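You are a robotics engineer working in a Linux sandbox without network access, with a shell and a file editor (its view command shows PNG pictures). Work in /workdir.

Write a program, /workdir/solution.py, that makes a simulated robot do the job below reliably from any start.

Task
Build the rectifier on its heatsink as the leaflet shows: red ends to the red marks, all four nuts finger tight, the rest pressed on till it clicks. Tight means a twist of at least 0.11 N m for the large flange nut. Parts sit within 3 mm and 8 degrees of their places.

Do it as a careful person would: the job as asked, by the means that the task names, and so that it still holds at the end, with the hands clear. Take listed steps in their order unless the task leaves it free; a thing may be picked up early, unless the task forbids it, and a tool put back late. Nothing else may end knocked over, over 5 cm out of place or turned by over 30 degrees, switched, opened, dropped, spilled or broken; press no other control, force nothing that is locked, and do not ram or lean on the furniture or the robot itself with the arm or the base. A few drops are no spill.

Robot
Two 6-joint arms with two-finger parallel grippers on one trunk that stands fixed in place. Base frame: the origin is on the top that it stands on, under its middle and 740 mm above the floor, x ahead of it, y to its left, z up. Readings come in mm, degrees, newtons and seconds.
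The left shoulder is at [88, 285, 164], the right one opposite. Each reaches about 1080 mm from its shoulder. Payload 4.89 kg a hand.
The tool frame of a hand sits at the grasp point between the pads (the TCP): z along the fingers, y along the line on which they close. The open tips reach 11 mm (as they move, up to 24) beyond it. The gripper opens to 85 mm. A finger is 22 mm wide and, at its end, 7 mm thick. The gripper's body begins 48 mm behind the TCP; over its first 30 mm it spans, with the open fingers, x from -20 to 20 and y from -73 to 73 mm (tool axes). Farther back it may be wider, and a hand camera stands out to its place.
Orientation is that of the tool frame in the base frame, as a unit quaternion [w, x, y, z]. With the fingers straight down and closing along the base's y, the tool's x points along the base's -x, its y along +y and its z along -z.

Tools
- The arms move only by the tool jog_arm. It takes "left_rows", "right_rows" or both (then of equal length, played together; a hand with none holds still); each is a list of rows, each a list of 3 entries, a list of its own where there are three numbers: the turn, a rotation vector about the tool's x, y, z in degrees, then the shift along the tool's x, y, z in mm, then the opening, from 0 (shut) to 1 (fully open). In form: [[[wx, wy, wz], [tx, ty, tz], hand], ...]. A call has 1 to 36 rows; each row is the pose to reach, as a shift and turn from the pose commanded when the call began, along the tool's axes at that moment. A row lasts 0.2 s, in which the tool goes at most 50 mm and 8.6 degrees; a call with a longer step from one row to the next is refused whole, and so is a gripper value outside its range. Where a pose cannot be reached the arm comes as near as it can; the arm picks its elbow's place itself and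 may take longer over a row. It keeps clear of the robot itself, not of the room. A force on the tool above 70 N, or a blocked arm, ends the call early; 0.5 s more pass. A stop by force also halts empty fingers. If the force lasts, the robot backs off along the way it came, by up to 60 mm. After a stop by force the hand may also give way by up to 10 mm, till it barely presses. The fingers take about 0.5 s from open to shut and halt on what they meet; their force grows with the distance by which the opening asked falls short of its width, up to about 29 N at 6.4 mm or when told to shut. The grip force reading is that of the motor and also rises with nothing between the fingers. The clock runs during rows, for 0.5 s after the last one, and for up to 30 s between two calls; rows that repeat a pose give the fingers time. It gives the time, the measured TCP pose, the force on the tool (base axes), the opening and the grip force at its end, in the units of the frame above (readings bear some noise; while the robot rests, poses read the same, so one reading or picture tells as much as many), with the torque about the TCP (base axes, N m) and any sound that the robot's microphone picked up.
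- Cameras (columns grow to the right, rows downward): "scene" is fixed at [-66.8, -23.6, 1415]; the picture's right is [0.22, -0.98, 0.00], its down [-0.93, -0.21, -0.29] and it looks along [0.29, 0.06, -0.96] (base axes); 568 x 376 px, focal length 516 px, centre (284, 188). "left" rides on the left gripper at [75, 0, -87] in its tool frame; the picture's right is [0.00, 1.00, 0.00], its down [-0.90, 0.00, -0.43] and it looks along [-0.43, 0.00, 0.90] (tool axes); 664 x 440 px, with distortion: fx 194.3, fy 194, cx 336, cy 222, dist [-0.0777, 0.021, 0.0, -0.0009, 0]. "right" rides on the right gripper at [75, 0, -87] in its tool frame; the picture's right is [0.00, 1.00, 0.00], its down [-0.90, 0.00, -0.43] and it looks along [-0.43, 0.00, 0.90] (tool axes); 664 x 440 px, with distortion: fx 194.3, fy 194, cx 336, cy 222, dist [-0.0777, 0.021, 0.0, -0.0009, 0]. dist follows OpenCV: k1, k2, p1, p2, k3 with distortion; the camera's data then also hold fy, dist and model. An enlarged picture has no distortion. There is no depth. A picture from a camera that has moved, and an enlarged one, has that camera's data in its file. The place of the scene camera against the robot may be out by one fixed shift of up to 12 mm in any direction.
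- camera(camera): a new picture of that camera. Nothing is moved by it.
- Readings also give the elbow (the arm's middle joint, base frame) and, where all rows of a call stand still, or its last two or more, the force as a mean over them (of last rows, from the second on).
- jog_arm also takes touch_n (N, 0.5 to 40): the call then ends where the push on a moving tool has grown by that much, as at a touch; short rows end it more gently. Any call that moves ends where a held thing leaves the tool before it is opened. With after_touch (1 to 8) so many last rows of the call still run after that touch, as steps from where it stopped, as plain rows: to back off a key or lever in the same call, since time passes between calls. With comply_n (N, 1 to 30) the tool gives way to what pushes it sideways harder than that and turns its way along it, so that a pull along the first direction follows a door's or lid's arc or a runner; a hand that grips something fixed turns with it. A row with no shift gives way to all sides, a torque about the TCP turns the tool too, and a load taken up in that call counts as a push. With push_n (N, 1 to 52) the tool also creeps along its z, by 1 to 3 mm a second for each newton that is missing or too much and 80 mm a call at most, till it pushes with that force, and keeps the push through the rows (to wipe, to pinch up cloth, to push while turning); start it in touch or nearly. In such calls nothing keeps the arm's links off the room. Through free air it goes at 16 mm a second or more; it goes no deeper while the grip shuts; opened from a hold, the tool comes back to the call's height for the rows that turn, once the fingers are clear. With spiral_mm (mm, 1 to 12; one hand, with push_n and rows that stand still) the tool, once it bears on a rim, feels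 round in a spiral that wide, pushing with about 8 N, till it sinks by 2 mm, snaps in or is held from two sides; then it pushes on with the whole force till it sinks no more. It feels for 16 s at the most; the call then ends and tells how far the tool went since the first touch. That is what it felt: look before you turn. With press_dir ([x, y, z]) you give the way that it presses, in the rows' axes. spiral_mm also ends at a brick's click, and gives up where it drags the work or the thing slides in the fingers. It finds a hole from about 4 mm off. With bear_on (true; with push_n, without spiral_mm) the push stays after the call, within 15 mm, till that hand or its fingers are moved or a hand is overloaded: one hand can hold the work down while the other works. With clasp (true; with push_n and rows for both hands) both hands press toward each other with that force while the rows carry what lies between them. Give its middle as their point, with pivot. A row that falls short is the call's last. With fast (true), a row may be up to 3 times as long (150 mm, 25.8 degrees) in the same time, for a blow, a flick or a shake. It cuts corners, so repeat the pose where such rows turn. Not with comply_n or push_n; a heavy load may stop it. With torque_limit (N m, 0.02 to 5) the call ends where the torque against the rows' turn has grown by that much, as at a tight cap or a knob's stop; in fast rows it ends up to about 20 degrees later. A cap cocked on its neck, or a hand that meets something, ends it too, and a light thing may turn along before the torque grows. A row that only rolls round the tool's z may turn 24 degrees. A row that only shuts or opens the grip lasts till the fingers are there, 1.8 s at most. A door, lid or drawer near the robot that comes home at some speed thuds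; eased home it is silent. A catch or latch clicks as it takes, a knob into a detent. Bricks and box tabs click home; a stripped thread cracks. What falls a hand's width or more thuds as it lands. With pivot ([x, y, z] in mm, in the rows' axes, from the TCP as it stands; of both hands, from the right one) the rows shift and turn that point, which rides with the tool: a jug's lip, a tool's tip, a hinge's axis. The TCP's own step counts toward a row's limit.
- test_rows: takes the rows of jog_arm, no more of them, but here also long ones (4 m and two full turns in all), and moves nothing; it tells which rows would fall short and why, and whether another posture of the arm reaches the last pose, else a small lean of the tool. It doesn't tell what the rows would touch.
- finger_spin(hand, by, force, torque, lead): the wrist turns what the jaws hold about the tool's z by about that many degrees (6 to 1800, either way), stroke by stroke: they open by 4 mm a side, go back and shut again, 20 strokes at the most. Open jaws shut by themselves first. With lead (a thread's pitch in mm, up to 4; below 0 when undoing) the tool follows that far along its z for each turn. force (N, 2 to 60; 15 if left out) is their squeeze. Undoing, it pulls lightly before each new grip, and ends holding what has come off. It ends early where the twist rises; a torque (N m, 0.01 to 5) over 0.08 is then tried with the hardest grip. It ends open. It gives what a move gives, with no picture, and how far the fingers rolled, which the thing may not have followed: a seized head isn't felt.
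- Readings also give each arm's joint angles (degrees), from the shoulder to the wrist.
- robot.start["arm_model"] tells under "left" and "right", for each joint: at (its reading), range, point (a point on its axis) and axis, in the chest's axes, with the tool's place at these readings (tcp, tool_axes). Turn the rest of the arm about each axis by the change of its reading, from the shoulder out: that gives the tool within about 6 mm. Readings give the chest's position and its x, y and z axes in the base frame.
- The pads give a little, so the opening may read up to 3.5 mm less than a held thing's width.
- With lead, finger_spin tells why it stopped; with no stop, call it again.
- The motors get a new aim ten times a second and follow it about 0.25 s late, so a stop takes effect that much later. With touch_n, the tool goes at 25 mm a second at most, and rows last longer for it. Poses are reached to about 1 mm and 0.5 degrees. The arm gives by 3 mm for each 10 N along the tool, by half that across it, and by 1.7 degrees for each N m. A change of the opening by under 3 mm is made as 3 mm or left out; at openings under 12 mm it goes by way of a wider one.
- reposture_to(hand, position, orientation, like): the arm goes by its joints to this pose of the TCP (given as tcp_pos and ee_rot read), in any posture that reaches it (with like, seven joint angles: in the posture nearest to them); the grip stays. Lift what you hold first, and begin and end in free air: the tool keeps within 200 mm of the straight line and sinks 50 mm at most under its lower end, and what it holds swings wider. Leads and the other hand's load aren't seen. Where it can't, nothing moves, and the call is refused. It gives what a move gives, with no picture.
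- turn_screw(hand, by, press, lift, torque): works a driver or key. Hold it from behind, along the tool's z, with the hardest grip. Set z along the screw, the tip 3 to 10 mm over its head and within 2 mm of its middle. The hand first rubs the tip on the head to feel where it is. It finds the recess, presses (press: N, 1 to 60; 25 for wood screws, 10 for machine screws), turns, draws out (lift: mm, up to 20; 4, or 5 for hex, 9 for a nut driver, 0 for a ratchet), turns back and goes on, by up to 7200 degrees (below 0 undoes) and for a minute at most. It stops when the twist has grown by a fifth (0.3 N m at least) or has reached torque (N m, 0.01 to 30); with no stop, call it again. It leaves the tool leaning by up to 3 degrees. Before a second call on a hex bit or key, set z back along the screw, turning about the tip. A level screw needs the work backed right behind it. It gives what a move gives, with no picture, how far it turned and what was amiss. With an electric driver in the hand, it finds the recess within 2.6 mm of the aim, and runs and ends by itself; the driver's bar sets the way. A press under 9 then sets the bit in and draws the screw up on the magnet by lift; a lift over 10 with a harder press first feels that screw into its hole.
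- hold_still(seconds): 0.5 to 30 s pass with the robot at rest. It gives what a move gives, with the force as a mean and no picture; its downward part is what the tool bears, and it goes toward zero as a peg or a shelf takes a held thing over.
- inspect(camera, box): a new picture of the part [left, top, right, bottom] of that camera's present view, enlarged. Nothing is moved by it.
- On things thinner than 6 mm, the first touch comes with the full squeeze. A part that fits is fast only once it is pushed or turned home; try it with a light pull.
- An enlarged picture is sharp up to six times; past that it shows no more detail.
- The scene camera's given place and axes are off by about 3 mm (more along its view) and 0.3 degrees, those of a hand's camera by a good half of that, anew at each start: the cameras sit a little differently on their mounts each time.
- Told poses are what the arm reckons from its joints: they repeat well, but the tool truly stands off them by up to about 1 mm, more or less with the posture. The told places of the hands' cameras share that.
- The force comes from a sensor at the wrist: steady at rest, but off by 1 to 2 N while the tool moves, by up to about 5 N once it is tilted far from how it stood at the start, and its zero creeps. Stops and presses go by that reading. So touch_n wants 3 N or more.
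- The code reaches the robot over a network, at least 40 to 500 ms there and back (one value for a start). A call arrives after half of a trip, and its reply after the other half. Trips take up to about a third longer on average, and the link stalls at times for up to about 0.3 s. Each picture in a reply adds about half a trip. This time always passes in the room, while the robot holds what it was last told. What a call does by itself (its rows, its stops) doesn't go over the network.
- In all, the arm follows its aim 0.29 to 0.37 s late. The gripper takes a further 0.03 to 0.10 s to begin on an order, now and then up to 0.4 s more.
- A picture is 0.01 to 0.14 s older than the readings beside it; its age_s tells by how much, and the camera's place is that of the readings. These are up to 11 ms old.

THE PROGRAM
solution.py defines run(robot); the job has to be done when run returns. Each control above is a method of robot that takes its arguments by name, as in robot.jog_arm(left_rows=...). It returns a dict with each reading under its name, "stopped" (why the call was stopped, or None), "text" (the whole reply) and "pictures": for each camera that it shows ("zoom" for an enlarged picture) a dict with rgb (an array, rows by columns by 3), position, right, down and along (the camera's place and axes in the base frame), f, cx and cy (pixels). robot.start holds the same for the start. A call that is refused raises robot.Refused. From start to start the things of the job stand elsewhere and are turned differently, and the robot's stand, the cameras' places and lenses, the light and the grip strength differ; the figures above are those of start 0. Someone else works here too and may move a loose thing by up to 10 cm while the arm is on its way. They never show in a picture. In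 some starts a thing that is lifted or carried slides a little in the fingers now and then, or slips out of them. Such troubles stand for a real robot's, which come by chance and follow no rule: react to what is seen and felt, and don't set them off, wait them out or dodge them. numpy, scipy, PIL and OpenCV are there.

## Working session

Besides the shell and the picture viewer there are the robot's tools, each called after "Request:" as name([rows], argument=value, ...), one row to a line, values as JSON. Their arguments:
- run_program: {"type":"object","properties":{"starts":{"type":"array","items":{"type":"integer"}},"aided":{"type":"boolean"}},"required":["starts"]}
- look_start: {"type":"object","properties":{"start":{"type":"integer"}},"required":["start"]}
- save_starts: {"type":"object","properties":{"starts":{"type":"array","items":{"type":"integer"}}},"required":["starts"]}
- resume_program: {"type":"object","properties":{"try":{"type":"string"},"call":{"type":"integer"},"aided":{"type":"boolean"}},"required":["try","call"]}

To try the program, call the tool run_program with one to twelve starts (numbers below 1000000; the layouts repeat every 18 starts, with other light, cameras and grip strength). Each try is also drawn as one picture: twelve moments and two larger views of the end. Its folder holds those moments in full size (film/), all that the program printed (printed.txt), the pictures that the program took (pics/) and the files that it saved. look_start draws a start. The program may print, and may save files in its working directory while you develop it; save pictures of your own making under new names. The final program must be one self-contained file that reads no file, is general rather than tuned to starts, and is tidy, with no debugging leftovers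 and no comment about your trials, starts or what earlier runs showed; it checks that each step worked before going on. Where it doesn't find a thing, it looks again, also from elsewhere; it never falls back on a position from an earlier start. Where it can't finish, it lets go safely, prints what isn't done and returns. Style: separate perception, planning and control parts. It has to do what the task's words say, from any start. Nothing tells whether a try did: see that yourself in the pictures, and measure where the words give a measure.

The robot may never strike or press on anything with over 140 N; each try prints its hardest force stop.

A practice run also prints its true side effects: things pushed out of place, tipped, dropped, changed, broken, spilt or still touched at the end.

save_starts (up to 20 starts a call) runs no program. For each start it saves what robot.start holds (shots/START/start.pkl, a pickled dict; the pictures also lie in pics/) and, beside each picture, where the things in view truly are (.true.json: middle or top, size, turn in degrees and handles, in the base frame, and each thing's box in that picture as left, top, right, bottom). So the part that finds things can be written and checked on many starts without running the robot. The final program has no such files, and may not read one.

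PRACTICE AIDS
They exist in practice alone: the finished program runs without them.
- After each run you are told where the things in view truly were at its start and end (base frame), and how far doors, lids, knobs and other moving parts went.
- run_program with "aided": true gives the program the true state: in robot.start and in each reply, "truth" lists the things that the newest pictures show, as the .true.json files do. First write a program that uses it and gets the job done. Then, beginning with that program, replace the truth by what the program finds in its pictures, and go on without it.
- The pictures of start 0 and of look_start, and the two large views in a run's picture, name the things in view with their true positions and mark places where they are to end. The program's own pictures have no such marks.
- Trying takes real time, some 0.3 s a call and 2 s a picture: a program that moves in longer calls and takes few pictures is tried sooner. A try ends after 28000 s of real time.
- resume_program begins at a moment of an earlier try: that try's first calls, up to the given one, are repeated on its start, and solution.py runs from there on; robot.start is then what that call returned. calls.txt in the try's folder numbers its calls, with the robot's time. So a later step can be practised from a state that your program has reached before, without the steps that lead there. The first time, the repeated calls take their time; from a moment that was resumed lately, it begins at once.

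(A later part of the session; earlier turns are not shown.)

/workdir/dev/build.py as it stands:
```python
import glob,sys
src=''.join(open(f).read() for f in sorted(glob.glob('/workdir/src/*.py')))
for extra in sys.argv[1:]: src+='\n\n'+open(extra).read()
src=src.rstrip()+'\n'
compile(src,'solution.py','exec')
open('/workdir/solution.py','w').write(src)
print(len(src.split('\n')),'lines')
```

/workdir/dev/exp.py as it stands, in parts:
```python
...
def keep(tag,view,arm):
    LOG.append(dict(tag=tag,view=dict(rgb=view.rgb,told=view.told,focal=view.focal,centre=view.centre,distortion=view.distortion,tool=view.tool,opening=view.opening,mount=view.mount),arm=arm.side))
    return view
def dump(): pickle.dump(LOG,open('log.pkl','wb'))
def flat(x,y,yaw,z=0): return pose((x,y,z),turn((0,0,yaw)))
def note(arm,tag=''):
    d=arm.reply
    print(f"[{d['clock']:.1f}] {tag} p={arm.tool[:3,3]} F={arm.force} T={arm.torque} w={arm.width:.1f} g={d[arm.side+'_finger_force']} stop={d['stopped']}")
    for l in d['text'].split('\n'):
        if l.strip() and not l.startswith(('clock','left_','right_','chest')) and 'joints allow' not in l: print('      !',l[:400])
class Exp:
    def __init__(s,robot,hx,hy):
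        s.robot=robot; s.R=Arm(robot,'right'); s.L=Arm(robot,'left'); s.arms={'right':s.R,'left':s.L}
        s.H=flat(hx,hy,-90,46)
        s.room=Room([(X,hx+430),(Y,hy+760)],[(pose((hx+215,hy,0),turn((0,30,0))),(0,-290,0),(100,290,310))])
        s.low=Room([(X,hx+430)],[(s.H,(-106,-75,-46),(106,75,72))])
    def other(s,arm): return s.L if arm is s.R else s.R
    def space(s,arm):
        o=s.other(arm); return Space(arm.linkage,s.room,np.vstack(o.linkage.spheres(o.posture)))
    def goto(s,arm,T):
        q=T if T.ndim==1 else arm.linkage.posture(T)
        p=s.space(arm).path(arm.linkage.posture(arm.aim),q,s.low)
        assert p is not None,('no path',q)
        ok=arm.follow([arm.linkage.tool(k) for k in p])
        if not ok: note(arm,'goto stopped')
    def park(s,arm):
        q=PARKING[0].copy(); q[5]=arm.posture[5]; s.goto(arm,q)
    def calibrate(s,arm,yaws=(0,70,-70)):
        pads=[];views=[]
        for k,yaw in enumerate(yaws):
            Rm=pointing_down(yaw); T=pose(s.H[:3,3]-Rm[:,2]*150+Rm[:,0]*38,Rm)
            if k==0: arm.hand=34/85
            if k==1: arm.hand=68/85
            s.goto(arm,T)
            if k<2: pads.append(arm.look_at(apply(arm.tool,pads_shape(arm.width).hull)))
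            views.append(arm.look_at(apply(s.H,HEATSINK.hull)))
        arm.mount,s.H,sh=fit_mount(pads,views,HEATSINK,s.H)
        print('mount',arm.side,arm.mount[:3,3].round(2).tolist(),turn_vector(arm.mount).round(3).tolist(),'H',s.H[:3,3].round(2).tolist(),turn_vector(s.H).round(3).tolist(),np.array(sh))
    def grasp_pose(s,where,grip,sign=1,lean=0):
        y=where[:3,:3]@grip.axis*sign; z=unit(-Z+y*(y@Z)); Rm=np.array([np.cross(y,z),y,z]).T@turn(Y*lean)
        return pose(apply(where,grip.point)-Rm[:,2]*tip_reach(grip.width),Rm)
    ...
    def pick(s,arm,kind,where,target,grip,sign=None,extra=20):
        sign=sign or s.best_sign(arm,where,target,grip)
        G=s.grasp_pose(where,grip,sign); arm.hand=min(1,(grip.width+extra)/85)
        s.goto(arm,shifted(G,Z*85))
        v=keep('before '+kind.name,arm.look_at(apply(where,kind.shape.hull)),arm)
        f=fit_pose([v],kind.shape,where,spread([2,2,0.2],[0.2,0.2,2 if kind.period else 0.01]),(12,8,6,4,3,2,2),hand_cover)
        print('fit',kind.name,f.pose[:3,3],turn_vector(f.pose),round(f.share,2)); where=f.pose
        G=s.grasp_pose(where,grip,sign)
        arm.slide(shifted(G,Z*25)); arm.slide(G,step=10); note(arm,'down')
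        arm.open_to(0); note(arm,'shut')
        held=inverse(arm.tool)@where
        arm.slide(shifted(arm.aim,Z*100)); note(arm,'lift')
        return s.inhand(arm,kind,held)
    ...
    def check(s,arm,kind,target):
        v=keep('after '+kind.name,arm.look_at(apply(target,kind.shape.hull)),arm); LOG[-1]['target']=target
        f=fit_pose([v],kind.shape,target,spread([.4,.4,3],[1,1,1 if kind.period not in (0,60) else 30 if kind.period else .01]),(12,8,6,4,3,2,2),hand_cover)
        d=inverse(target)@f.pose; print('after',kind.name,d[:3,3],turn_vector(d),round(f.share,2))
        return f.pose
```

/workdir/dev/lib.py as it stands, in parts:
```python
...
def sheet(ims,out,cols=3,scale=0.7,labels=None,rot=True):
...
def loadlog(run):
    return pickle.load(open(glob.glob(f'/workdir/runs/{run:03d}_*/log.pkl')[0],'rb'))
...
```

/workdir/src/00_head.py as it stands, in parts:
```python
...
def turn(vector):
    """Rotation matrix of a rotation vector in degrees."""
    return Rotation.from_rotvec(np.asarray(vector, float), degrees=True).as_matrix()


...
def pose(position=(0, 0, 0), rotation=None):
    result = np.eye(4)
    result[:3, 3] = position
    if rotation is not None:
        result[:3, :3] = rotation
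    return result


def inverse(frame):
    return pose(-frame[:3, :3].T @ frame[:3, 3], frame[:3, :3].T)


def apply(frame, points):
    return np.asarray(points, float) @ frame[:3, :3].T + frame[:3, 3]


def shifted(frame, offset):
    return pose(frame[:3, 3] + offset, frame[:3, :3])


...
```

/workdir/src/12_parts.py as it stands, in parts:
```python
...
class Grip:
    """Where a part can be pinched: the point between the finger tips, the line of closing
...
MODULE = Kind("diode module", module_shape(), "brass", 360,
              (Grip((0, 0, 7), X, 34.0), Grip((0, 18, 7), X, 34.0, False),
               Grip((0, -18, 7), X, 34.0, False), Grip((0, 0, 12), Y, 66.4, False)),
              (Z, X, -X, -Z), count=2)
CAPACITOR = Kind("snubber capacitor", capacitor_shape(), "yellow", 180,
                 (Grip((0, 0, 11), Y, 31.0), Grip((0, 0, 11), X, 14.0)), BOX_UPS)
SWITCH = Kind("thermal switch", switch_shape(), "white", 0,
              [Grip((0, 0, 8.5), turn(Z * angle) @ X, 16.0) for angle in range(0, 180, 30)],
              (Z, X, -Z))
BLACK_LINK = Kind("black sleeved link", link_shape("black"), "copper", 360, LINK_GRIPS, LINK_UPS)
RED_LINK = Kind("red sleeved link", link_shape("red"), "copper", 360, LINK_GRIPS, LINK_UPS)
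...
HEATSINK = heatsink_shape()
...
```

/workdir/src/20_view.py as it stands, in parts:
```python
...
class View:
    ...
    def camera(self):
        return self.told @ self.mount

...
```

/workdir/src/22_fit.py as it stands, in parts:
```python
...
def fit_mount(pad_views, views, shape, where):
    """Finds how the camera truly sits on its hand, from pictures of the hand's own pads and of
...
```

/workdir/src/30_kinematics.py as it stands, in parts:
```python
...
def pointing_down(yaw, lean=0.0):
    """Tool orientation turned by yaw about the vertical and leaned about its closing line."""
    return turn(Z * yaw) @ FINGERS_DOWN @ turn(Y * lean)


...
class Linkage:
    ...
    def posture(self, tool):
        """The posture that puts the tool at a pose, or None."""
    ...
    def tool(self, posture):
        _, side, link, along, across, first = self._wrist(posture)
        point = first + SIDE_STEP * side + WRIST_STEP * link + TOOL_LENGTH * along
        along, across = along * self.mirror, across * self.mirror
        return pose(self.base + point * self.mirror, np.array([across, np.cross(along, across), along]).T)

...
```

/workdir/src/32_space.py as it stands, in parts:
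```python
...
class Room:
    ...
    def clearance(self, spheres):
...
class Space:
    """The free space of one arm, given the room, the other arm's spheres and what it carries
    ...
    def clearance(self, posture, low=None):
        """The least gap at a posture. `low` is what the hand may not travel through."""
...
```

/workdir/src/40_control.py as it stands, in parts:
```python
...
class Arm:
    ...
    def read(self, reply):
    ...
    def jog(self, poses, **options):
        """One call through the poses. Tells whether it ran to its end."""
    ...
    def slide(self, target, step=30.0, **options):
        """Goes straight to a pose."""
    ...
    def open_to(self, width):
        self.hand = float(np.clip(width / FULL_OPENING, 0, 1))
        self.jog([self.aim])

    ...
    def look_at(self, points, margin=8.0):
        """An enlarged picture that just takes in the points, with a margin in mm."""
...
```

View /workdir/v/a.png

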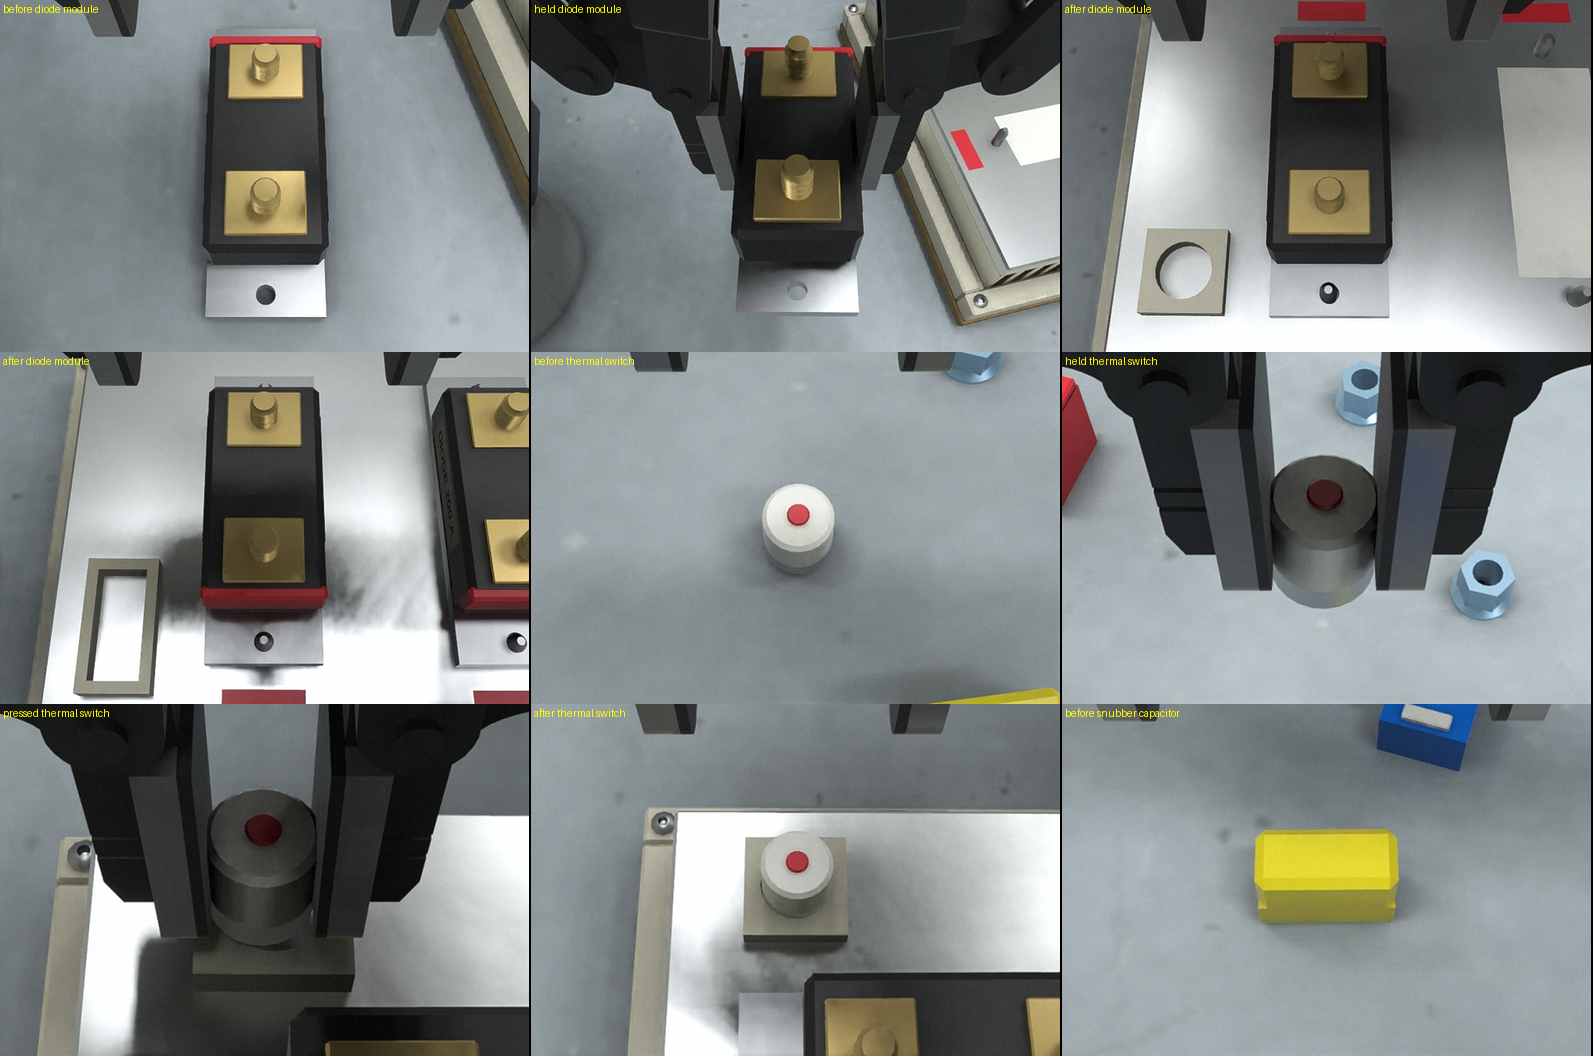

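```bash
cd /workdir && tail -5 runs/010_start1/calls.txt | cut -c1-200; cat > dev/e2.py <<'EOF'
def run(robot):
    e=Exp(robot,315,25); R=e.R
    print([k for k in robot.start])
    R.mount=pose([-0.87, 0.8, -0.33],turn([-0.065, -0.105, -0.241])); e.H=pose([315.63, 24.49, 45.3],turn([0.022, -0.16, -89.65]))
    try:
        Rm=R.aim[:3,:3]
        for kind,loc,top in ((SWITCH,(78,35,0),19.3),(MODULE,(36,0,0),25),(MODULE,(-36,0,0),25)):
            target=e.H@pose(loc); R.hand=0
            Rm=pointing_down(0)
            P=pose(apply(target,(0,0,top+25)),Rm)
            e.goto(R,shifted(P,Z*85)); e.check(R,kind,target)
            R.slide(shifted(P,Z*8)); note(R,'above')
            R.slide(shifted(P,-Z*3),step=3,touch_n=5); note(R,'touch')
            for n in (10,20,30,45):
                R.jog([R.aim]*5,push_n=n); note(R,f'push {n}')
            print(R.reply['text'])
            R.slide(shifted(P,Z*85)); note(R,'up')
            e.check(R,kind,target)
        # side view
        Rm=pointing_down(0,0)@turn(Y*-25)
        T=pose(apply(e.H,(0,-45,5))-Rm[:,2]*85,Rm); R.hand=1
        e.goto(R,T); keep('side',R.look_at(apply(e.H,[(-55,-47,0),(55,-47,20)])),R)
        keep('side',R.look_at(apply(e.H,[(20,-47,0),(55,-47,20)])),R)
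    finally:
        dump()
EOF
python3 dev/build.py dev/exp.py dev/e2.py
```

```text
70 131.2 s jog_arm
71 131.5 s inspect
72 133.5 s jog_arm
73 135.3 s jog_arm
74 135.7 s inspect
1009 lines
```

Request:
resume_program(try="010_start1", call=73)

```text
start 1: the program crashed; ended at 135 s after 0 calls; force stops 0; side effects: none; picture: runs/011_start1/film.png
truly, at the start (base frame, mm): red sleeved link middle [450.0, 380.0, 21.0], turned -165.0 degrees; black sleeved link middle [460.0, 41.0, 21.0], turned -52.0 degrees; diode module middle [164.0, -39.0, 18.0], turned 166.0 degrees; large flange nut middle [316.0, -302.0, 6.0], turned 135.0 degrees; large flange nut middle [383.0, -271.0, 6.0], turned 64.0 degrees; diode module middle [273.0, 334.0, 18.0], turned -24.0 degrees; large flange nut middle [308.0, 171.0, 6.0], turned 85.0 degrees; large flange nut middle [476.0, -224.0, 6.0], turned 20.0 degrees; terminal boot middle [357.0, -179.0, 14.0], turned -108.0 degrees; current sensor middle [159.0, -273.0, 9.0], turned -101.0 degrees; thermal switch middle [264.0, -257.0, 10.0], turned -146.0 degrees; snubber capacitor middle [217.0, -295.0, 13.0], turned -173.0 degrees; leaflet middle [629.0, 3.0, 133.0], turned -90.0 degrees; link rest middle [410.0, 260.0, 7.0], turned -90.0 degrees; finned heatsink middle [315.0, 25.0, 33.0], turned -90.0 degrees
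truly, at the end (base frame, mm): red sleeved link middle [450.0, 380.0, 21.0], turned -165.0 degrees; black sleeved link middle [460.0, 41.0, 21.0], turned -52.0 degrees; diode module middle [316.0, -11.0, 66.0], turned -90.0 degrees; large flange nut middle [316.0, -302.0, 6.0], turned 135.0 degrees; large flange nut middle [383.0, -271.0, 6.0], turned 64.0 degrees; diode module middle [315.0, 61.0, 66.0], turned -90.0 degrees; large flange nut middle [308.0, 171.0, 6.0], turned 85.0 degrees; large flange nut middle [476.0, -224.0, 6.0], turned 20.0 degrees; terminal boot middle [357.0, -179.0, 14.0], turned -108.0 degrees; current sensor middle [159.0, -273.0, 9.0], turned -101.0 degrees; thermal switch middle [350.0, -53.0, 57.0], turned 128.0 degrees; snubber capacitor middle [217.0, -295.0, 13.0], turned -173.0 degrees; finned heatsink middle [315.0, 25.0, 33.0], turned -90.0 degrees; leaflet middle [629.0, 3.0, 133.0], turned -90.0 degrees; link rest middle [410.0, 260.0, 7.0], turned -90.0 degrees
Traceback (most recent call last):
  File "solution.py", line 985, in run
    e=Exp(robot,315,25); R=e.R
  File "solution.py", line 920, in __init__
    s.robot=robot; s.R=Arm(robot,'right'); s.L=Arm(robot,'left'); s.arms={'right':s.R,'left':s.L}
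                       ~~~^^^^^^^^^^^^^^^
  File "solution.py", line 800, in __init__
    self.lens = View(robot.start["pictures"][side])
                     ~~~~~~~~~~~~~~~~~~~~~~~^^^^^^
KeyError: 'right'
```

```bash
cd /workdir && python3 - <<'EOF'
s=open('dev/exp.py').read()
s=s.replace("""class Exp:
    def __init__(s,robot,hx,hy):
""","""def resumed(robot):
    if 'left' not in robot.start['pictures'] or 'right' not in robot.start['pictures']:
        robot.start['pictures']={c:robot.camera(camera=c)['pictures'][c] for c in ('left','right')}
class Exp:
    def __init__(s,robot,hx,hy):
        resumed(robot)
""")
open('dev/exp.py','w').write(s)
EOF
python3 dev/build.py dev/exp.py dev/e2.py
```

```text
1013 lines
```

Request:
resume_program(try="010_start1", call=73)

```text
start 1: the program ran to its end; ended at 188 s after 35 calls; force stops 0; side effects: none; picture: runs/012_start1/film.png
truly, at the start (base frame, mm): red sleeved link middle [450.0, 380.0, 21.0], turned -165.0 degrees; black sleeved link middle [460.0, 41.0, 21.0], turned -52.0 degrees; diode module middle [164.0, -39.0, 18.0], turned 166.0 degrees; large flange nut middle [316.0, -302.0, 6.0], turned 135.0 degrees; large flange nut middle [383.0, -271.0, 6.0], turned 64.0 degrees; diode module middle [273.0, 334.0, 18.0], turned -24.0 degrees; large flange nut middle [308.0, 171.0, 6.0], turned 85.0 degrees; large flange nut middle [476.0, -224.0, 6.0], turned 20.0 degrees; terminal boot middle [357.0, -179.0, 14.0], turned -108.0 degrees; current sensor middle [159.0, -273.0, 9.0], turned -101.0 degrees; thermal switch middle [264.0, -257.0, 10.0], turned -146.0 degrees; snubber capacitor middle [217.0, -295.0, 13.0], turned -173.0 degrees; leaflet middle [629.0, 3.0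, 133.0], turned -90.0 degrees; link rest middle [410.0, 260.0, 7.0], turned -90.0 degrees; finned heatsink middle [315.0, 25.0, 33.0], turned -90.0 degrees
truly, at the end (base frame, mm): red sleeved link middle [450.0, 380.0, 21.0], turned -165.0 degrees; black sleeved link middle [460.0, 41.0, 21.0], turned -52.0 degrees; diode module middle [315.0, -11.0, 64.0], turned -90.0 degrees; large flange nut middle [316.0, -302.0, 6.0], turned 135.0 degrees; large flange nut middle [383.0, -271.0, 6.0], turned 64.0 degrees; diode module middle [315.0, 61.0, 64.0], turned -90.0 degrees; large flange nut middle [308.0, 171.0, 6.0], turned 85.0 degrees; large flange nut middle [476.0, -224.0, 6.0], turned 20.0 degrees; terminal boot middle [357.0, -179.0, 14.0], turned -108.0 degrees; current sensor middle [159.0, -273.0, 9.0], turned -101.0 degrees; thermal switch middle [350.0, -53.0, 56.0], turned 128.0 degrees; snubber capacitor middle [217.0, -295.0, 13.0], turned -173.0 degrees; finned heatsink middle [315.0, 25.0, 33.0], turned -90.0 degrees; link rest middle [410.0, 260.0, 7.0], turned -90.0 degrees; leaflet middle [629.0, 3.0, 133.0], turned -90.0 degrees
0]
right_grip_width: 0.0
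right_finger_force: 17.7
right_joint angles: [41.8, 8.1, 0.0, 121.3, 129.4, 90.0, 41.7]
right_elbow: [100.0, -375.1, 585.0]
right joints allow a turn about the tool's z of: [130.0, -210.0]
chest position: [-0.1, 0.0, 164.0]
chest axes: [[1.0, 0.0, 0.0005], [0.0, 1.0, 0.0], [-0.0005, 0.0, 1.0]]
[169.0] up p=[316.1 -11.9 163.4] F=[-0.2  0.2 -0.2] T=[-0.03  0.01  0.  ] w=0.0 g=22.9 stop=None
after diode module [ 0.7  -0.51  0.33] [0.11 0.04 0.15] 0.8
after diode module [0.65 0.15 1.82] [-0.05  0.05  0.22] 0.77
[173.2] above p=[315.4  60.6 103. ] F=[-0.5  0.3  0.3] T=[-0.04 -0.03  0.01] w=0.0 g=22.4 stop=None
[174.9] touch p=[315.9  61.1  97.4] F=[-0.8 -0.3  1.1] T=[0.02 0.   0.  ] w=0.0 g=18.0 stop=stopped in row 4 (right hand): the force on the tool changed by as much as was asked; the commanded pose now lies on the row's line, as far along as the tool got
      ! stopped in row 4 (right hand): the force on the tool changed by as much as was asked; the commanded pose now lies on the row's line, as far along as the tool got
[176.9] push 10 p=[315.8  61.3  96. ] F=[-1.6 -1.3  8.7] T=[-0.03  0.03  0.03] w=0.0 g=17.9 stop=None
[178.9] push 20 p=[315.5  61.   94.4] F=[-4.4 -4.1 20.2] T=[-0.16  0.05  0.07] w=0.0 g=18.1 stop=None
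      ! heard: snap
[180.9] push 30 p=[315.5  61.   94.4] F=[-6.2 -6.4 30.2] T=[-0.21  0.11  0.06] w=0.0 g=17.4 stop=None
[182.9] push 45 p=[315.6  61.   94.3] F=[-8.8 -9.8 44.9] T=[-0.26  0.2   0.05] w=0.0 g=17.9 stop=None
clock: 182.9
left_tcp_pos: [413.1, 375.3, 522.3]
left_ee_rot: [0.0, -0.195, 0.981, -0.002]
left_wrist_force: [0.2, 0.8, 0.0]
left_mean force: [0.4, 0.62, -0.16]
left_ft_torque: [-0.12, 0.02, -0.03]
left_grip_width: 85.0
left_finger_force: 0.1
left_joint angles: [-15.1, -15.5, 0.0, 76.4, 61.0, 89.8, 7.4]
left_elbow: [-48.0, 383.9, 574.0]
right_tcp_pos: [315.6, 61.0, 94.3]
right_ee_rot: [0.0, 0.003, 1.0, 0.002]
right_wrist_force: [-8.8, -9.8, 44.9]
right_mean force: [-8.37, -9.19, 42.59]
right_ft_torque: [-0.26, 0.2, 0.05]
right_grip_width: 0.0
right_finger_force: 17.9
right_joint angles: [47.7, 15.7, 0.0, 111.5, 127.4, 89.9, 48.0]
right_elbow: [132.1, -329.8, 573.0]
right joints allow a turn about the tool's z of: [120.0, -220.0]
chest position: [-0.1, 0.0, 164.0]
chest axes: [[1.0, 0.0, 0.0005], [0.0, 1.0, 0.0001], [-0.0005, -0.0001, 1.0]]
[184.5] up p=[315.4  60.9 162.5] F=[-0.7  0.4 -0.1] T=[-0.07 -0.08 -0.01] w=0.0 g=22.4 stop=None
after diode module [0.58 0.05 0.48] [ 0.09 -0.03 -0.09] 0.79
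```

```bash
cd /workdir && cat runs/012_start1/printed.txt | grep -v '! stopped' | cut -c1-200
```

```text
['stopped', 'text', 'clock', 'left_tcp_pos', 'left_ee_rot', 'left_wrist_force', 'left_ft_torque', 'left_grip_width', 'left_finger_force', 'left_joint angles', 'left_elbow', 'right_tcp_pos', 'right_ee_
after thermal switch [ 0.38 -0.34  0.14] [ 0.1   0.04 -0.  ] 0.83
[142.1] above p=[351.2 -53.5  97.9] F=[-0.7  0.4  0.1] T=[-0.08 -0.08  0.  ] w=0.0 g=23.1 stop=None
[144.0] touch p=[350.7 -52.7  90.4] F=[-0.6  0.4  0.4] T=[-0.06 -0.05  0.02] w=0.0 g=18.0 stop=stopped in row 4 (right hand): the force on the tool changed by as much as was asked; the commanded pose 
[146.0] push 10 p=[351.1 -52.3  90.1] F=[-2.2 -1.1 10.6] T=[-0.1   0.03  0.02] w=0.0 g=18.0 stop=None
[148.0] push 20 p=[351.3 -52.7  89.2] F=[-5.2 -3.3 21.5] T=[-0.1   0.1   0.01] w=0.0 g=18.0 stop=None
      ! heard: snap
[150.0] push 30 p=[351.6 -52.7  89.1] F=[-5.  -2.1 28.9] T=[-0.15  0.13  0.05] w=0.0 g=18.2 stop=None
[152.0] push 45 p=[351.7 -52.2  89. ] F=[-6.5 -7.1 46.8] T=[-0.19  0.2   0.06] w=0.0 g=18.1 stop=None
clock: 152.0
left_tcp_pos: [413.0, 375.4, 522.2]
left_ee_rot: [0.0, -0.195, 0.981, -0.002]
left_wrist_force: [0.3, 0.8, -0.3]
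left_mean force: [0.37, 0.62, -0.27]
left_ft_torque: [-0.11, 0.04, -0.03]
left_grip_width: 85.0
left_finger_force: 0.0
left_joint angles: [-15.1, -15.5, 0.0, 76.4, 61.0, 89.8, 7.4]
left_elbow: [-48.0, 383.9, 574.0]
right_tcp_pos: [351.7, -52.2, 89.0]
right_ee_rot: [0.003, -0.001, 1.0, -0.002]
right_wrist_force: [-6.5, -7.1, 46.8]
right_mean force: [-7.08, -5.26, 42.87]
right_ft_torque: [-0.19, 0.2, 0.06]
right_grip_width: 0.0
right_finger_force: 18.1
right_joint angles: [35.2, 7.1, 0.0, 123.5, 130.6, 90.4, 35.0]
right_elbow: [98.8, -384.2, 586.1]
right joints allow a turn about the tool's z of: [140.0, -210.0]
chest position: [-0.1, 0.0, 164.0]
chest axes: [[1.0, 0.0, 0.0005], [0.0, 1.0, -0.0001], [-0.0005, 0.0001, 1.0]]
[153.6] up p=[350.  -54.4 157. ] F=[-0.2 -0.2 -1.2] T=[ 0.02  0.01 -0.01] w=0.0 g=22.8 stop=None
after thermal switch [ 0.42 -0.28 -0.38] [ 0.17  0.13 -0.  ] 0.77
after diode module [0.27 0.14 1.45] [-0.04  0.04  0.47] 0.76
[157.7] above p=[315.8 -11.2 103.4] F=[0.1 0.3 0.4] T=[-0.04  0.03 -0.02] w=0.0 g=22.3 stop=None
[159.4] touch p=[316.3 -11.2  97.1] F=[ 0.1 -0.5 -0.1] T=[0.08 0.06 0.  ] w=0.0 g=18.3 stop=stopped in row 4 (right hand): the force on the tool changed by as much as was asked; the commanded pose now
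[161.4] push 10 p=[315.8 -11.4  95.6] F=[-0.2  0.4  7.7] T=[-0.03  0.03  0.  ] w=0.0 g=18.6 stop=None
[163.4] push 20 p=[315.7 -11.3  94.5] F=[-3.9 -2.6 18.5] T=[-0.15  0.03 -0.01] w=0.0 g=18.5 stop=None
      ! heard: snap
[165.4] push 30 p=[315.7 -11.2  94.4] F=[-5.9 -4.7 28.9] T=[-0.19  0.08  0.  ] w=0.0 g=17.6 stop=None
[167.4] push 45 p=[315.8 -11.2  94.4] F=[-8.8 -7.6 44.5] T=[-0.27  0.17  0.  ] w=0.0 g=17.7 stop=None
clock: 167.4
left_tcp_pos: [413.1, 375.4, 522.2]
left_ee_rot: [0.0, -0.195, 0.981, -0.002]
left_wrist_force: [0.3, 0.8, -0.5]
left_mean force: [0.44, 0.68, -0.25]
left_ft_torque: [-0.1, 0.04, -0.03]
left_grip_width: 85.0
left_finger_force: 0.0
left_joint angles: [-15.1, -15.5, 0.0, 76.4, 61.0, 89.8, 7.4]
left_elbow: [-48.0, 383.9, 574.0]
right_tcp_pos: [315.8, -11.2, 94.4]
right_ee_rot: [0.001, -0.001, 1.0, 0.0]
right_wrist_force: [-8.8, -7.6, 44.5]
right_mean force: [-8.51, -7.57, 42.66]
right_ft_torque: [-0.27, 0.17, 0.0]
right_grip_width: 0.0
right_finger_force: 17.7
right_joint angles: [41.8, 8.1, 0.0, 121.3, 129.4, 90.0, 41.7]
right_elbow: [100.0, -375.1, 585.0]
right joints allow a turn about the tool's z of: [130.0, -210.0]
chest position: [-0.1, 0.0, 164.0]
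chest axes: [[1.0, 0.0, 0.0005], [0.0, 1.0, 0.0], [-0.0005, 0.0, 1.0]]
[169.0] up p=[316.1 -11.9 163.4] F=[-0.2  0.2 -0.2] T=[-0.03  0.01  0.  ] w=0.0 g=22.9 stop=None
after diode module [ 0.7  -0.51  0.33] [0.11 0.04 0.15] 0.8
after diode module [0.65 0.15 1.82] [-0.05  0.05  0.22] 0.77
[173.2] above p=[315.4  60.6 103. ] F=[-0.5  0.3  0.3] T=[-0.04 -0.03  0.01] w=0.0 g=22.4 stop=None
[174.9] touch p=[315.9  61.1  97.4] F=[-0.8 -0.3  1.1] T=[0.02 0.   0.  ] w=0.0 g=18.0 stop=stopped in row 4 (right hand): the force on the tool changed by as much as was asked; the commanded pose now
[176.9] push 10 p=[315.8  61.3  96. ] F=[-1.6 -1.3  8.7] T=[-0.03  0.03  0.03] w=0.0 g=17.9 stop=None
[178.9] push 20 p=[315.5  61.   94.4] F=[-4.4 -4.1 20.2] T=[-0.16  0.05  0.07] w=0.0 g=18.1 stop=None
      ! heard: snap
[180.9] push 30 p=[315.5  61.   94.4] F=[-6.2 -6.4 30.2] T=[-0.21  0.11  0.06] w=0.0 g=17.4 stop=None
[182.9] push 45 p=[315.6  61.   94.3] F=[-8.8 -9.8 44.9] T=[-0.26  0.2   0.05] w=0.0 g=17.9 stop=None
clock: 182.9
left_tcp_pos: [413.1, 375.3, 522.3]
left_ee_rot: [0.0, -0.195, 0.981, -0.002]
left_wrist_force: [0.2, 0.8, 0.0]
left_mean force: [0.4, 0.62, -0.16]
left_ft_torque: [-0.12, 0.02, -0.03]
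left_grip_width: 85.0
left_finger_force: 0.1
left_joint angles: [-15.1, -15.5, 0.0, 76.4, 61.0, 89.8, 7.4]
left_elbow: [-48.0, 383.9, 574.0]
right_tcp_pos: [315.6, 61.0, 94.3]
right_ee_rot: [0.0, 0.003, 1.0, 0.002]
right_wrist_force: [-8.8, -9.8, 44.9]
right_mean force: [-8.37, -9.19, 42.59]
right_ft_torque: [-0.26, 0.2, 0.05]
right_grip_width: 0.0
right_finger_force: 17.9
right_joint angles: [47.7, 15.7, 0.0, 111.5, 127.4, 89.9, 48.0]
right_elbow: [132.1, -329.8, 573.0]
right joints allow a turn about the tool's z of: [120.0, -220.0]
chest position: [-0.1, 0.0, 164.0]
chest axes: [[1.0, 0.0, 0.0005], [0.0, 1.0, 0.0001], [-0.0005, -0.0001, 1.0]]
[184.5] up p=[315.4  60.9 162.5] F=[-0.7  0.4 -0.1] T=[-0.07 -0.08 -0.01] w=0.0 g=22.4 stop=None
after diode module [0.58 0.05 0.48] [ 0.09 -0.03 -0.09] 0.79
```

```bash
cd /workdir && python3 - <<'EOF'
s=open('dev/exp.py').read()
s=s.replace("""and 'joints allow' not in l:""","""and 'joints allow' not in l and not (d['stopped'] and l==d['stopped']):""").replace("stop={d['stopped']}","stop={(d['stopped'] or '')[:110]}")
s=s.replace("""        arm.slide(shifted(G,Z*25)); arm.slide(G,step=10); note(arm,'down')
""","""        if grip.point[2]<1:
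            arm.slide(shifted(G,Z*6)); arm.slide(shifted(G,-Z*4),step=2,touch_n=4); note(arm,'touch')
            arm.jog([arm.aim]*4,push_n=3); note(arm,'push')
        else:
            arm.slide(shifted(G,Z*25)); arm.slide(G,step=10); note(arm,'down')
""")
s+='''
    def choose(s,where,target,grip):
        best=None
        for arm in (s.R,s.L):
            for sign in (1,-1):
                G=s.grasp_pose(where,grip,sign); P=target@inverse(where)@G
                qs=[arm.linkage.posture(shifted(t,Z*h)) for t in (G,P) for h in (0,90)]
                c=min(Space(arm.linkage,s.room).clearance(q) if q is not None else -1e9 for q in qs)
                c=min(c,30)-max(abs(q[5]) for q in qs if q is not None)/20+(8 if arm is s.active else 0)
                if best is None or c>best[0]: best=(c,arm,sign)
        if best[1] is not s.active:
            if s.active: s.park(s.active)
            s.active=best[1]
        return best[1:]
    def press(s,arm,P,force=28):
        arm.hand=0; P=shifted(P,Z*25)
        s.goto(arm,shifted(P,Z*60)); arm.slide(shifted(P,Z*5)); arm.jog([arm.aim]*8,push_n=force); note(arm,'fingertip press')
        arm.slide(shifted(P,Z*85))
    def fit_in(s,kind,where,target,grip,above,extra=14,top=None):
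        print('=====',kind.name)
        arm,sign=s.choose(where,target,grip)
        held=s.pick(arm,kind,where,target,grip,sign,extra=extra)
        P=target@inverse(held)
        s.goto(arm,shifted(P,Z*90)); arm.slide(shifted(P,Z*above)); note(arm,'above')
        keep('over '+kind.name,arm.look_at(apply(target,kind.shape.hull),20),arm)
        arm.jog([arm.aim]*3,push_n=28,spiral_mm=3); note(arm,'spiral'); print('   off',(inverse(target)@arm.tool@held)[:3,3])
        snap='snap' in arm.reply['text']
        arm.open_to(grip.width+10); note(arm,'open')
        arm.slide(shifted(arm.aim,Z*88)); s.check(arm,kind,target)
        if not snap and top is not None:
            s.press(arm,pose(apply(target,top),arm.aim[:3,:3])); s.check(arm,kind,target)
'''
s=s.replace("s.H=flat(hx,hy,-90,46)","s.H=flat(hx,hy,-90,46); s.active=None")
s=s.replace("""        arm.mount,s.H,sh=fit_mount(pads,views,HEATSINK,s.H)
""","""        for v in pads: keep('pads',v,arm)
        for v in views: keep('sink',v,arm)
        arm.mount,s.H,sh=fit_mount(pads,views,HEATSINK,s.H)
""")
open('dev/exp.py','w').write(s)
EOF
cat > dev/e3.py <<'EOF'
def run(robot):
    e=Exp(robot,315,25); R=e.R
    try:
        e.park(e.R); e.calibrate(e.L); e.park(e.L); e.calibrate(R); e.active=R
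        for where,x in ((flat(164,-39,166),36),(flat(273,334,-24),-36)):
            e.fit_in(MODULE,where,e.H@pose((x,0,0)),MODULE.grips[0],14,top=(0,0,25))
        e.fit_in(SWITCH,flat(264,-257,0),e.H@pose((78,35,0)),SWITCH.grips[3],10,top=(0,0,19.3))
        e.fit_in(CAPACITOR,flat(217,-295,-173),e.H@pose((-78,-36,0)),CAPACITOR.grips[0],12,top=(0,0,25.8))
        g=Grip((-18,0,0.5),Y,20.0)
        e.fit_in(BLACK_LINK,flat(460,41,-52),e.H@flat(-18,20,180,25.8),g,14,extra=10,top=(-18,0,3))
        e.fit_in(RED_LINK,flat(450,380,-165),e.H@flat(18,-20,0,25.8),g,14,extra=10,top=(-18,0,3))
    finally:
        dump()
EOF
python3 dev/build.py dev/exp.py dev/e3.py
```

```text
1038 lines
```

Request:
run_program(starts=[1])

```text
start 1: the program ran to its end; ended at 275 s after 121 calls; force stops 0; side effects: none; picture: runs/013_start1/film.png
truly, at the start (base frame, mm): red sleeved link middle [450.0, 380.0, 21.0], turned -165.0 degrees; black sleeved link middle [460.0, 41.0, 21.0], turned -52.0 degrees; diode module middle [164.0, -39.0, 18.0], turned 166.0 degrees; large flange nut middle [316.0, -302.0, 6.0], turned 135.0 degrees; large flange nut middle [383.0, -271.0, 6.0], turned 64.0 degrees; diode module middle [273.0, 334.0, 18.0], turned -24.0 degrees; large flange nut middle [308.0, 171.0, 6.0], turned 85.0 degrees; large flange nut middle [476.0, -224.0, 6.0], turned 20.0 degrees; terminal boot middle [357.0, -179.0, 14.0], turned -108.0 degrees; current sensor middle [159.0, -273.0, 9.0], turned -101.0 degrees; thermal switch middle [264.0, -257.0, 10.0], turned -146.0 degrees; snubber capacitor middle [217.0, -295.0, 13.0], turned -173.0 degrees; leaflet middle [629.0, 3.0, 133.0], turned -90.0 degrees; link rest middle [410.0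, 260.0, 7.0], turned -90.0 degrees; finned heatsink middle [315.0, 25.0, 33.0], turned -90.0 degrees
truly, at the end (base frame, mm): red sleeved link middle [456.0, 388.0, 21.0], turned -167.0 degrees; black sleeved link middle [335.0, 44.0, 93.0], turned 91.0 degrees; diode module middle [315.0, -11.0, 64.0], turned -90.0 degrees; large flange nut middle [316.0, -302.0, 6.0], turned 135.0 degrees; large flange nut middle [383.0, -271.0, 6.0], turned 64.0 degrees; diode module middle [315.0, 61.0, 64.0], turned -90.0 degrees; large flange nut middle [308.0, 171.0, 6.0], turned 85.0 degrees; large flange nut middle [476.0, -224.0, 6.0], turned 20.0 degrees; terminal boot middle [357.0, -179.0, 14.0], turned -108.0 degrees; current sensor middle [159.0, -273.0, 9.0], turned -101.0 degrees; thermal switch middle [350.0, -53.0, 56.0], turned 124.0 degrees; snubber capacitor middle [217.0, -295.0, 13.0], turned -173.0 degrees; finned heatsink middle [315.0, 25.0, 33.0], turned -90.0 degrees; link rest middle [410.0, 260.0, 7.0], turned -90.0 degrees; leaflet middle [629.0, 3.0, 133.0], turned -90.0 degrees
6 -0.07 -0.01] w=30.1 g=0.0 stop=stopped in row 5 (left hand): the force on the tool changed by as much as was asked; the commanded pose now li
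[181.1] push p=[448.   55.7  22.9] F=[-0.9  0.5  3.4] T=[-0.01 -0.08  0.  ] w=30.1 g=0.1 stop=
[182.7] shut p=[448.3  55.7  23.8] F=[-1.   0.3  3.4] T=[ 0.13  0.15 -0.03] w=19.9 g=27.4 stop=
[184.5] lift p=[448.5  55.8 122.6] F=[ 0.6  0.3 -0.8] T=[-0.01  0.1  -0.03] w=19.9 g=28.2 stop=
in hand black sleeved link [ 0.05 -0.42  0.25] [ 0.21 -0.38  0.13] 0.95
[192.1] above p=[335.5  23.5 109.2] F=[ 0.5  0.5 -0.6] T=[-0.11  0.06 -0.02] w=19.9 g=27.2 stop=
[211.2] spiral p=[335.6  25.   93.3] F=[-6.3 -6.7  8.3] T=[-0.05  0.05 -0.18] w=19.9 g=27.2 stop=
      ! the left tool went since the first touch: [0.0, 1.6, -2.4]
   off [ 0.63 -0.07 -2.44]
[213.4] open p=[335.6  25.   93.3] F=[-0.1  0.3  0.6] T=[-0.04 -0.04 -0.02] w=30.4 g=0.0 stop=
after black sleeved link [0.89 0.03 1.09] [-0.02 -0.19  0.47] 0.81
[221.4] fingertip press p=[336.4  24.1  98. ] F=[-6.2  6.1 27. ] T=[0.1  0.14 0.  ] w=0.0 g=18.0 stop=
after black sleeved link [-0.47  0.05  0.05] [0.08 0.48 0.38] 0.76
===== red sleeved link
fit red sleeved link [450.49 380.25  -0.01] [  -0.01    0.01 -165.01] 0.84
[232.0] touch p=[467.6 385.2  23.3] F=[0.4 0.5 1. ] T=[-0.04  0.05 -0.01] w=30.1 g=0.0 stop=stopped in row 5 (left hand): the force on the tool changed by as much as was asked; the commanded pose now li
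[233.8] push p=[467.6 385.2  23.3] F=[-0.1  1.   3.1] T=[-0.15  0.08 -0.01] w=30.1 g=0.0 stop=
[235.4] shut p=[467.4 385.2  23.7] F=[-1.2  0.2  6.6] T=[-0.04 -0.05 -0.01] w=19.9 g=27.3 stop=
[237.1] lift p=[467.5 385.1 121.6] F=[-0.4  0.5  0.6] T=[-0.07 -0.06 -0.01] w=0.0 g=21.6 stop=stopped in row 4 (left hand): the held thing left the tool; the commanded pose is now the measured one
in hand red sleeved link [-1.53 -1.6   0.07] [ 1.19 -0.11  1.49] 0.2
[242.5] above p=[293.5  21.9 109.2] F=[0.1 0.2 0.4] T=[-0.03  0.    0.  ] w=0.0 g=20.6 stop=
[263.4] spiral p=[292.3  23.8  69.4] F=[-3.5 -1.9  8.3] T=[-0.02  0.15  0.03] w=0.0 g=21.2 stop=
      ! the left tool went since the first touch: [-0.3, 1.2, 0.0]
   off [ -1.38  -1.34 -25.77]
[265.2] open p=[292.3  23.9  69.5] F=[0.7 0.2 0.7] T=[ 0.    0.09 -0.02] w=30.1 g=0.1 stop=
after red sleeved link [-0.21  0.    0.45] [ 0.11  0.   -0.37] 0.25
[272.6] fingertip press p=[295.1  24.5  69.3] F=[-5.4  5.8 30.3] T=[0.16 0.2  0.03] w=0.0 g=18.5 stop=
after red sleeved link [-0.37 -0.17  0.52] [-0.19  0.25  0.26] 0.17
```

```bash
cd /workdir && head -70 runs/013_start1/printed.txt | cut -c1-330
```

```text
mount left [-0.49, -1.29, -1.42] [0.031, -0.062, 0.084] H [314.88, 25.16, 45.59] [0.0, -0.006, -89.898] [0.8  0.85 0.85 0.95 0.94]
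mount right [-0.76, 2.39, -0.4] [0.212, -0.119, -0.269] H [315.68, 24.44, 45.59] [-0.05, -0.015, -89.634] [0.79 0.5  0.88 0.93 0.95]
===== diode module
fit diode module [164.36 -39.55  -0.18] [ -0.03   0.19 166.39] 0.79
[43.9] down p=[164.5 -39.6  30.5] F=[-0.1  0.3  0.3] T=[-0.03  0.02  0.02] w=48.3 g=0.1 stop=
[45.9] shut p=[164.7 -39.1  30.6] F=[-0.9  1.2  0.1] T=[-0.06 -0.13  0.  ] w=33.9 g=28.2 stop=
[47.7] lift p=[164.3 -39.6 130.6] F=[ 0.1 -0.3 -2.4] T=[ 0.05  0.03 -0.01] w=33.9 g=27.7 stop=
in hand diode module [-1.49 -0.75  0.25] [ 0.22  0.06 -0.06] 0.74
[54.1] above p=[317.1 -12.2  90.8] F=[-0.7  0.1 -1.6] T=[ 0.01 -0.06  0.02] w=33.9 g=27.4 stop=
[64.2] spiral p=[315.5 -11.6  76.6] F=[-0.8  1.5 -0.3] T=[-0.22 -0.04  0.04] w=33.9 g=27.8 stop=stopped in row 3 (right hand): it sank and bears again, or is held from two sides; the commanded pose is now t
      ! the right tool went since the first touch: [-1.1, -0.1, -1.2]
      ! heard: snap
   off [-0.78 -1.16 -0.05]
[65.6] open p=[315.5 -11.6  76.6] F=[-0.4  0.9 -0.5] T=[-0.13 -0.01  0.  ] w=44.4 g=0.1 stop=
after diode module [ 0.09 -0.73 -0.04] [ 0.22 -0.02  0.18] 0.86
===== diode module
fit diode module [274.59 334.2    0.06] [ -0.    -0.03 -23.41] 0.75
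[76.2] down p=[274.6 334.5  31.4] F=[-0.1 -0.2  0.1] T=[0.02 0.   0.01] w=48.3 g=0.1 stop=
[78.2] shut p=[274.4 334.3  31.4] F=[ 0.1  0.2 -0.4] T=[-0.02  0.04  0.  ] w=33.9 g=27.6 stop=
[80.0] lift p=[274.7 334.4 131.3] F=[ 0.3  0.4 -1.9] T=[-0.02  0.07 -0.02] w=33.9 g=27.9 stop=
in hand diode module [-0.48  0.01  0.55] [ 0.19  0.57 -0.1 ] 0.74
[85.4] above p=[315.1  60.5  91.7] F=[-0.3 -0.2 -2.1] T=[ 0.04 -0.02  0.02] w=33.9 g=27.3 stop=
[94.7] spiral p=[316.1  60.3  77.1] F=[0.3 0.2 0.5] T=[-0.07  0.   -0.03] w=33.9 g=27.4 stop=stopped in row 3 (right hand): it sank and bears again, or is held from two sides; the commanded pose is now t
      ! the right tool went since the first touch: [1.0, -0.1, -1.1]
      ! heard: snap
   off [ 0.6   0.94 -0.35]
[96.1] open p=[316.1  60.3  77.1] F=[-0.1  0.2 -0.5] T=[-0.02  0.   -0.02] w=44.4 g=0.1 stop=
after diode module [0.46 0.55 0.54] [-0.04 -0.09 -0.15] 0.78
===== thermal switch
fit thermal switch [ 264.39 -257.99    0.02] [-0.01 -0.01  0.  ] 0.88
[105.6] down p=[ 264.7 -257.9   33.9] F=[-0.8  0.3  0.2] T=[-0.05 -0.1   0.  ] w=30.4 g=0.0 stop=
[107.0] shut p=[ 264.6 -257.9   33.7] F=[-1.  -0.1  0.1] T=[ 0.02 -0.14  0.  ] w=15.7 g=27.8 stop=
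[108.8] lift p=[ 263.9 -257.8  132.8] F=[-0.2 -0.7 -0.5] T=[0.11 0.   0.  ] w=15.7 g=27.4 stop=
in hand thermal switch [-0.25 -0.56  0.57] [-0.   -0.63 -0.22] 0.75
[114.4] above p=[352.2 -53.3  89.7] F=[-0.6  0.3  0.4] T=[-0.06 -0.04 -0.01] w=15.7 g=27.3 stop=
[121.0] spiral p=[350.8 -54.5  76.7] F=[-0.2  0.7  1.2] T=[-0.06 -0.04  0.03] w=15.7 g=27.7 stop=stopped in row 3 (right hand): it sank and bears again, or is held from two sides; the commanded pose is now t
      ! the right tool went since the first touch: [-1.4, -1.3, -9.8]
      ! heard: snap
   off [ 1.03 -1.08 -3.19]
[122.5] open p=[350.8 -54.5  76.6] F=[ 0.4  0.6 -0.1] T=[-0.09  0.08  0.02] w=25.5 g=0.1 stop=
after thermal switch [-0.44 -0.36  2.03] [0.49 1.78 0.  ] 0.8
===== snubber capacitor
fit snubber capacitor [ 217.19 -294.18   -0.01] [  -0.08   -0.   -172.51] 0.77
[138.4] down p=[ 224.6 -288.6  123.1] F=[0.9 0.4 0.5] T=[-0.04  0.13 -0.01] w=44.8 g=0.1 stop=
      ! left hand out of reach, approached as far as the arm can: row 1 (row 1: the arm would meet the other arm; short by 10.0 mm and 0.0 degrees)
[140.0] shut p=[ 224.6 -288.6  123.1] F=[0.6 0.4 0.3] T=[-0.03  0.1  -0.02] w=0.0 g=22.7 stop=
[141.8] lift p=[ 224.6 -288.7  223. ] F=[ 0.4  0.6 -0.1] T=[-0.07  0.06 -0.02] w=0.0 g=22.2 stop=
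in hand snubber capacitor [-0.28 -0.32 -0.07] [-0.23  0.19 -0.27] 0.05
[147.4] above p=[275.3 110.2 180.9] F=[0.8 0.2 0.4] T=[-0.02  0.1  -0.01] w=0.0 g=23.1 stop=
[160.9] spiral p=[275.3 110.5 100.8] F=[0.5 0.6 0.2] T=[-0.07  0.05  0.  ] w=0.0 g=22.7 stop=
   off [  0.67  -0.58 -67.77]
[162.5] open p=[275.2 110.3 100.8] F=[0.6 0.1 0. ] T=[0.   0.07 0.  ] w=41.3 g=0.0 stop=
after snubber capacitor [0.6  0.09 1.69] [-0.39 -1.78 -0.23] 0.29
[169.8] fingertip press p=[278.9 102.1  77.4] F=[-5.4  4.4 27.3] T=[0.13 0.14 0.  ] w=0.0 g=18.7 stop=
after snubber capacitor [0.05 0.12 1.23] [-0.28  0.27 -0.24] 0.18
===== black sleeved link
fit black sleeved link [459.7   41.16  -0.04] [  0.01   0.02 -51.9 ] 0.85
[179.3] touch p=[448.   55.7  23. ] F=[-0.3  0.3  1.3] T=[-0.06 -0.07 -0.01] w=30.1 g=0.0 stop=stopped in row 5 (left hand): the force on the tool changed by as much as was asked; the commanded pose now li
[181.1] push p=[448.   55.7  22.9] F=[-0.9  0.5  3.4] T=[-0.01 -0.08  0.  ] w=30.1 g=0.1 stop=
[182.7] shut p=[448.3  55.7  23.8] F=[-1.   0.3  3.4] T=[ 0.13  0.15 -0.03] w=19.9 g=27.4 stop=
[184.5] lift p=[448.5  55.8 122.6] F=[ 0.6  0.3 -0.8] T=[-0.01  0.1  -0.03] w=19.9 g=28.2 stop=
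in hand black sleeved link [ 0.05 -0.42  0.25] [ 0.21 -0.38  0.13] 0.95
[192.1] above p=[335.5  23.5 109.2] F=[ 0.5  0.5 -0.6] T=[-0.11  0.06 -0.02] w=19.9 g=27.2 stop=
[211.2] spiral p=[335.6  25.   93.3] F=[-6.3 -6.7  8.3] T=[-0.05  0.05 -0.18] w=19.9 g=27.2 stop=
      ! the left tool went since the first touch: [0.0, 1.6, -2.4]
   off [ 0.63 -0.07 -2.44]
[213.4] open p=[335.6  25.   93.3] F=[-0.1  0.3  0.6] T=[-0.04 -0.04 -0.02] w=30.4 g=0.0 stop=
after black sleeved link [0.89 0.03 1.09] [-0.02 -0.19  0.47] 0.81
[221.4] fingertip press p=[336.4  24.1  98. ] F=[-6.2  6.1 27. ] T=[0.1  0.14 0.  ] w=0.0 g=18.0 stop=
after black sleeved link [-0.47  0.05  0.05] [0.08 0.48 0.38] 0.76
```

```bash
cd /workdir && sed -n 98,112p runs/013_start1/calls.txt; python3 - <<'EOF'
exec(open('/workdir/dev/lib.py').read())
L=loadlog(13)
idx=[i for i,e in enumerate(L) if 'link' in e['tag'] or e['tag'] in('over thermal switch','after thermal switch')][:9]
sheet([L[i]['view']['rgb'] for i in idx],'a.png',cols=3,scale=0.8,labels=[L[i]['tag'] for i in idx])
EOF
```

```text
98 218.8 s jog_arm
99 221.4 s jog_arm
100 223.0 s jog_arm
101 223.3 s inspect
102 227.8 s jog_arm
103 228.1 s inspect
104 229.9 s jog_arm
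105 232.0 s jog_arm
106 233.8 s jog_arm
107 235.4 s jog_arm
108 237.1 s jog_arm
109 237.5 s inspect
110 240.9 s jog_arm
111 242.5 s jog_arm
112 242.8 s inspect
```

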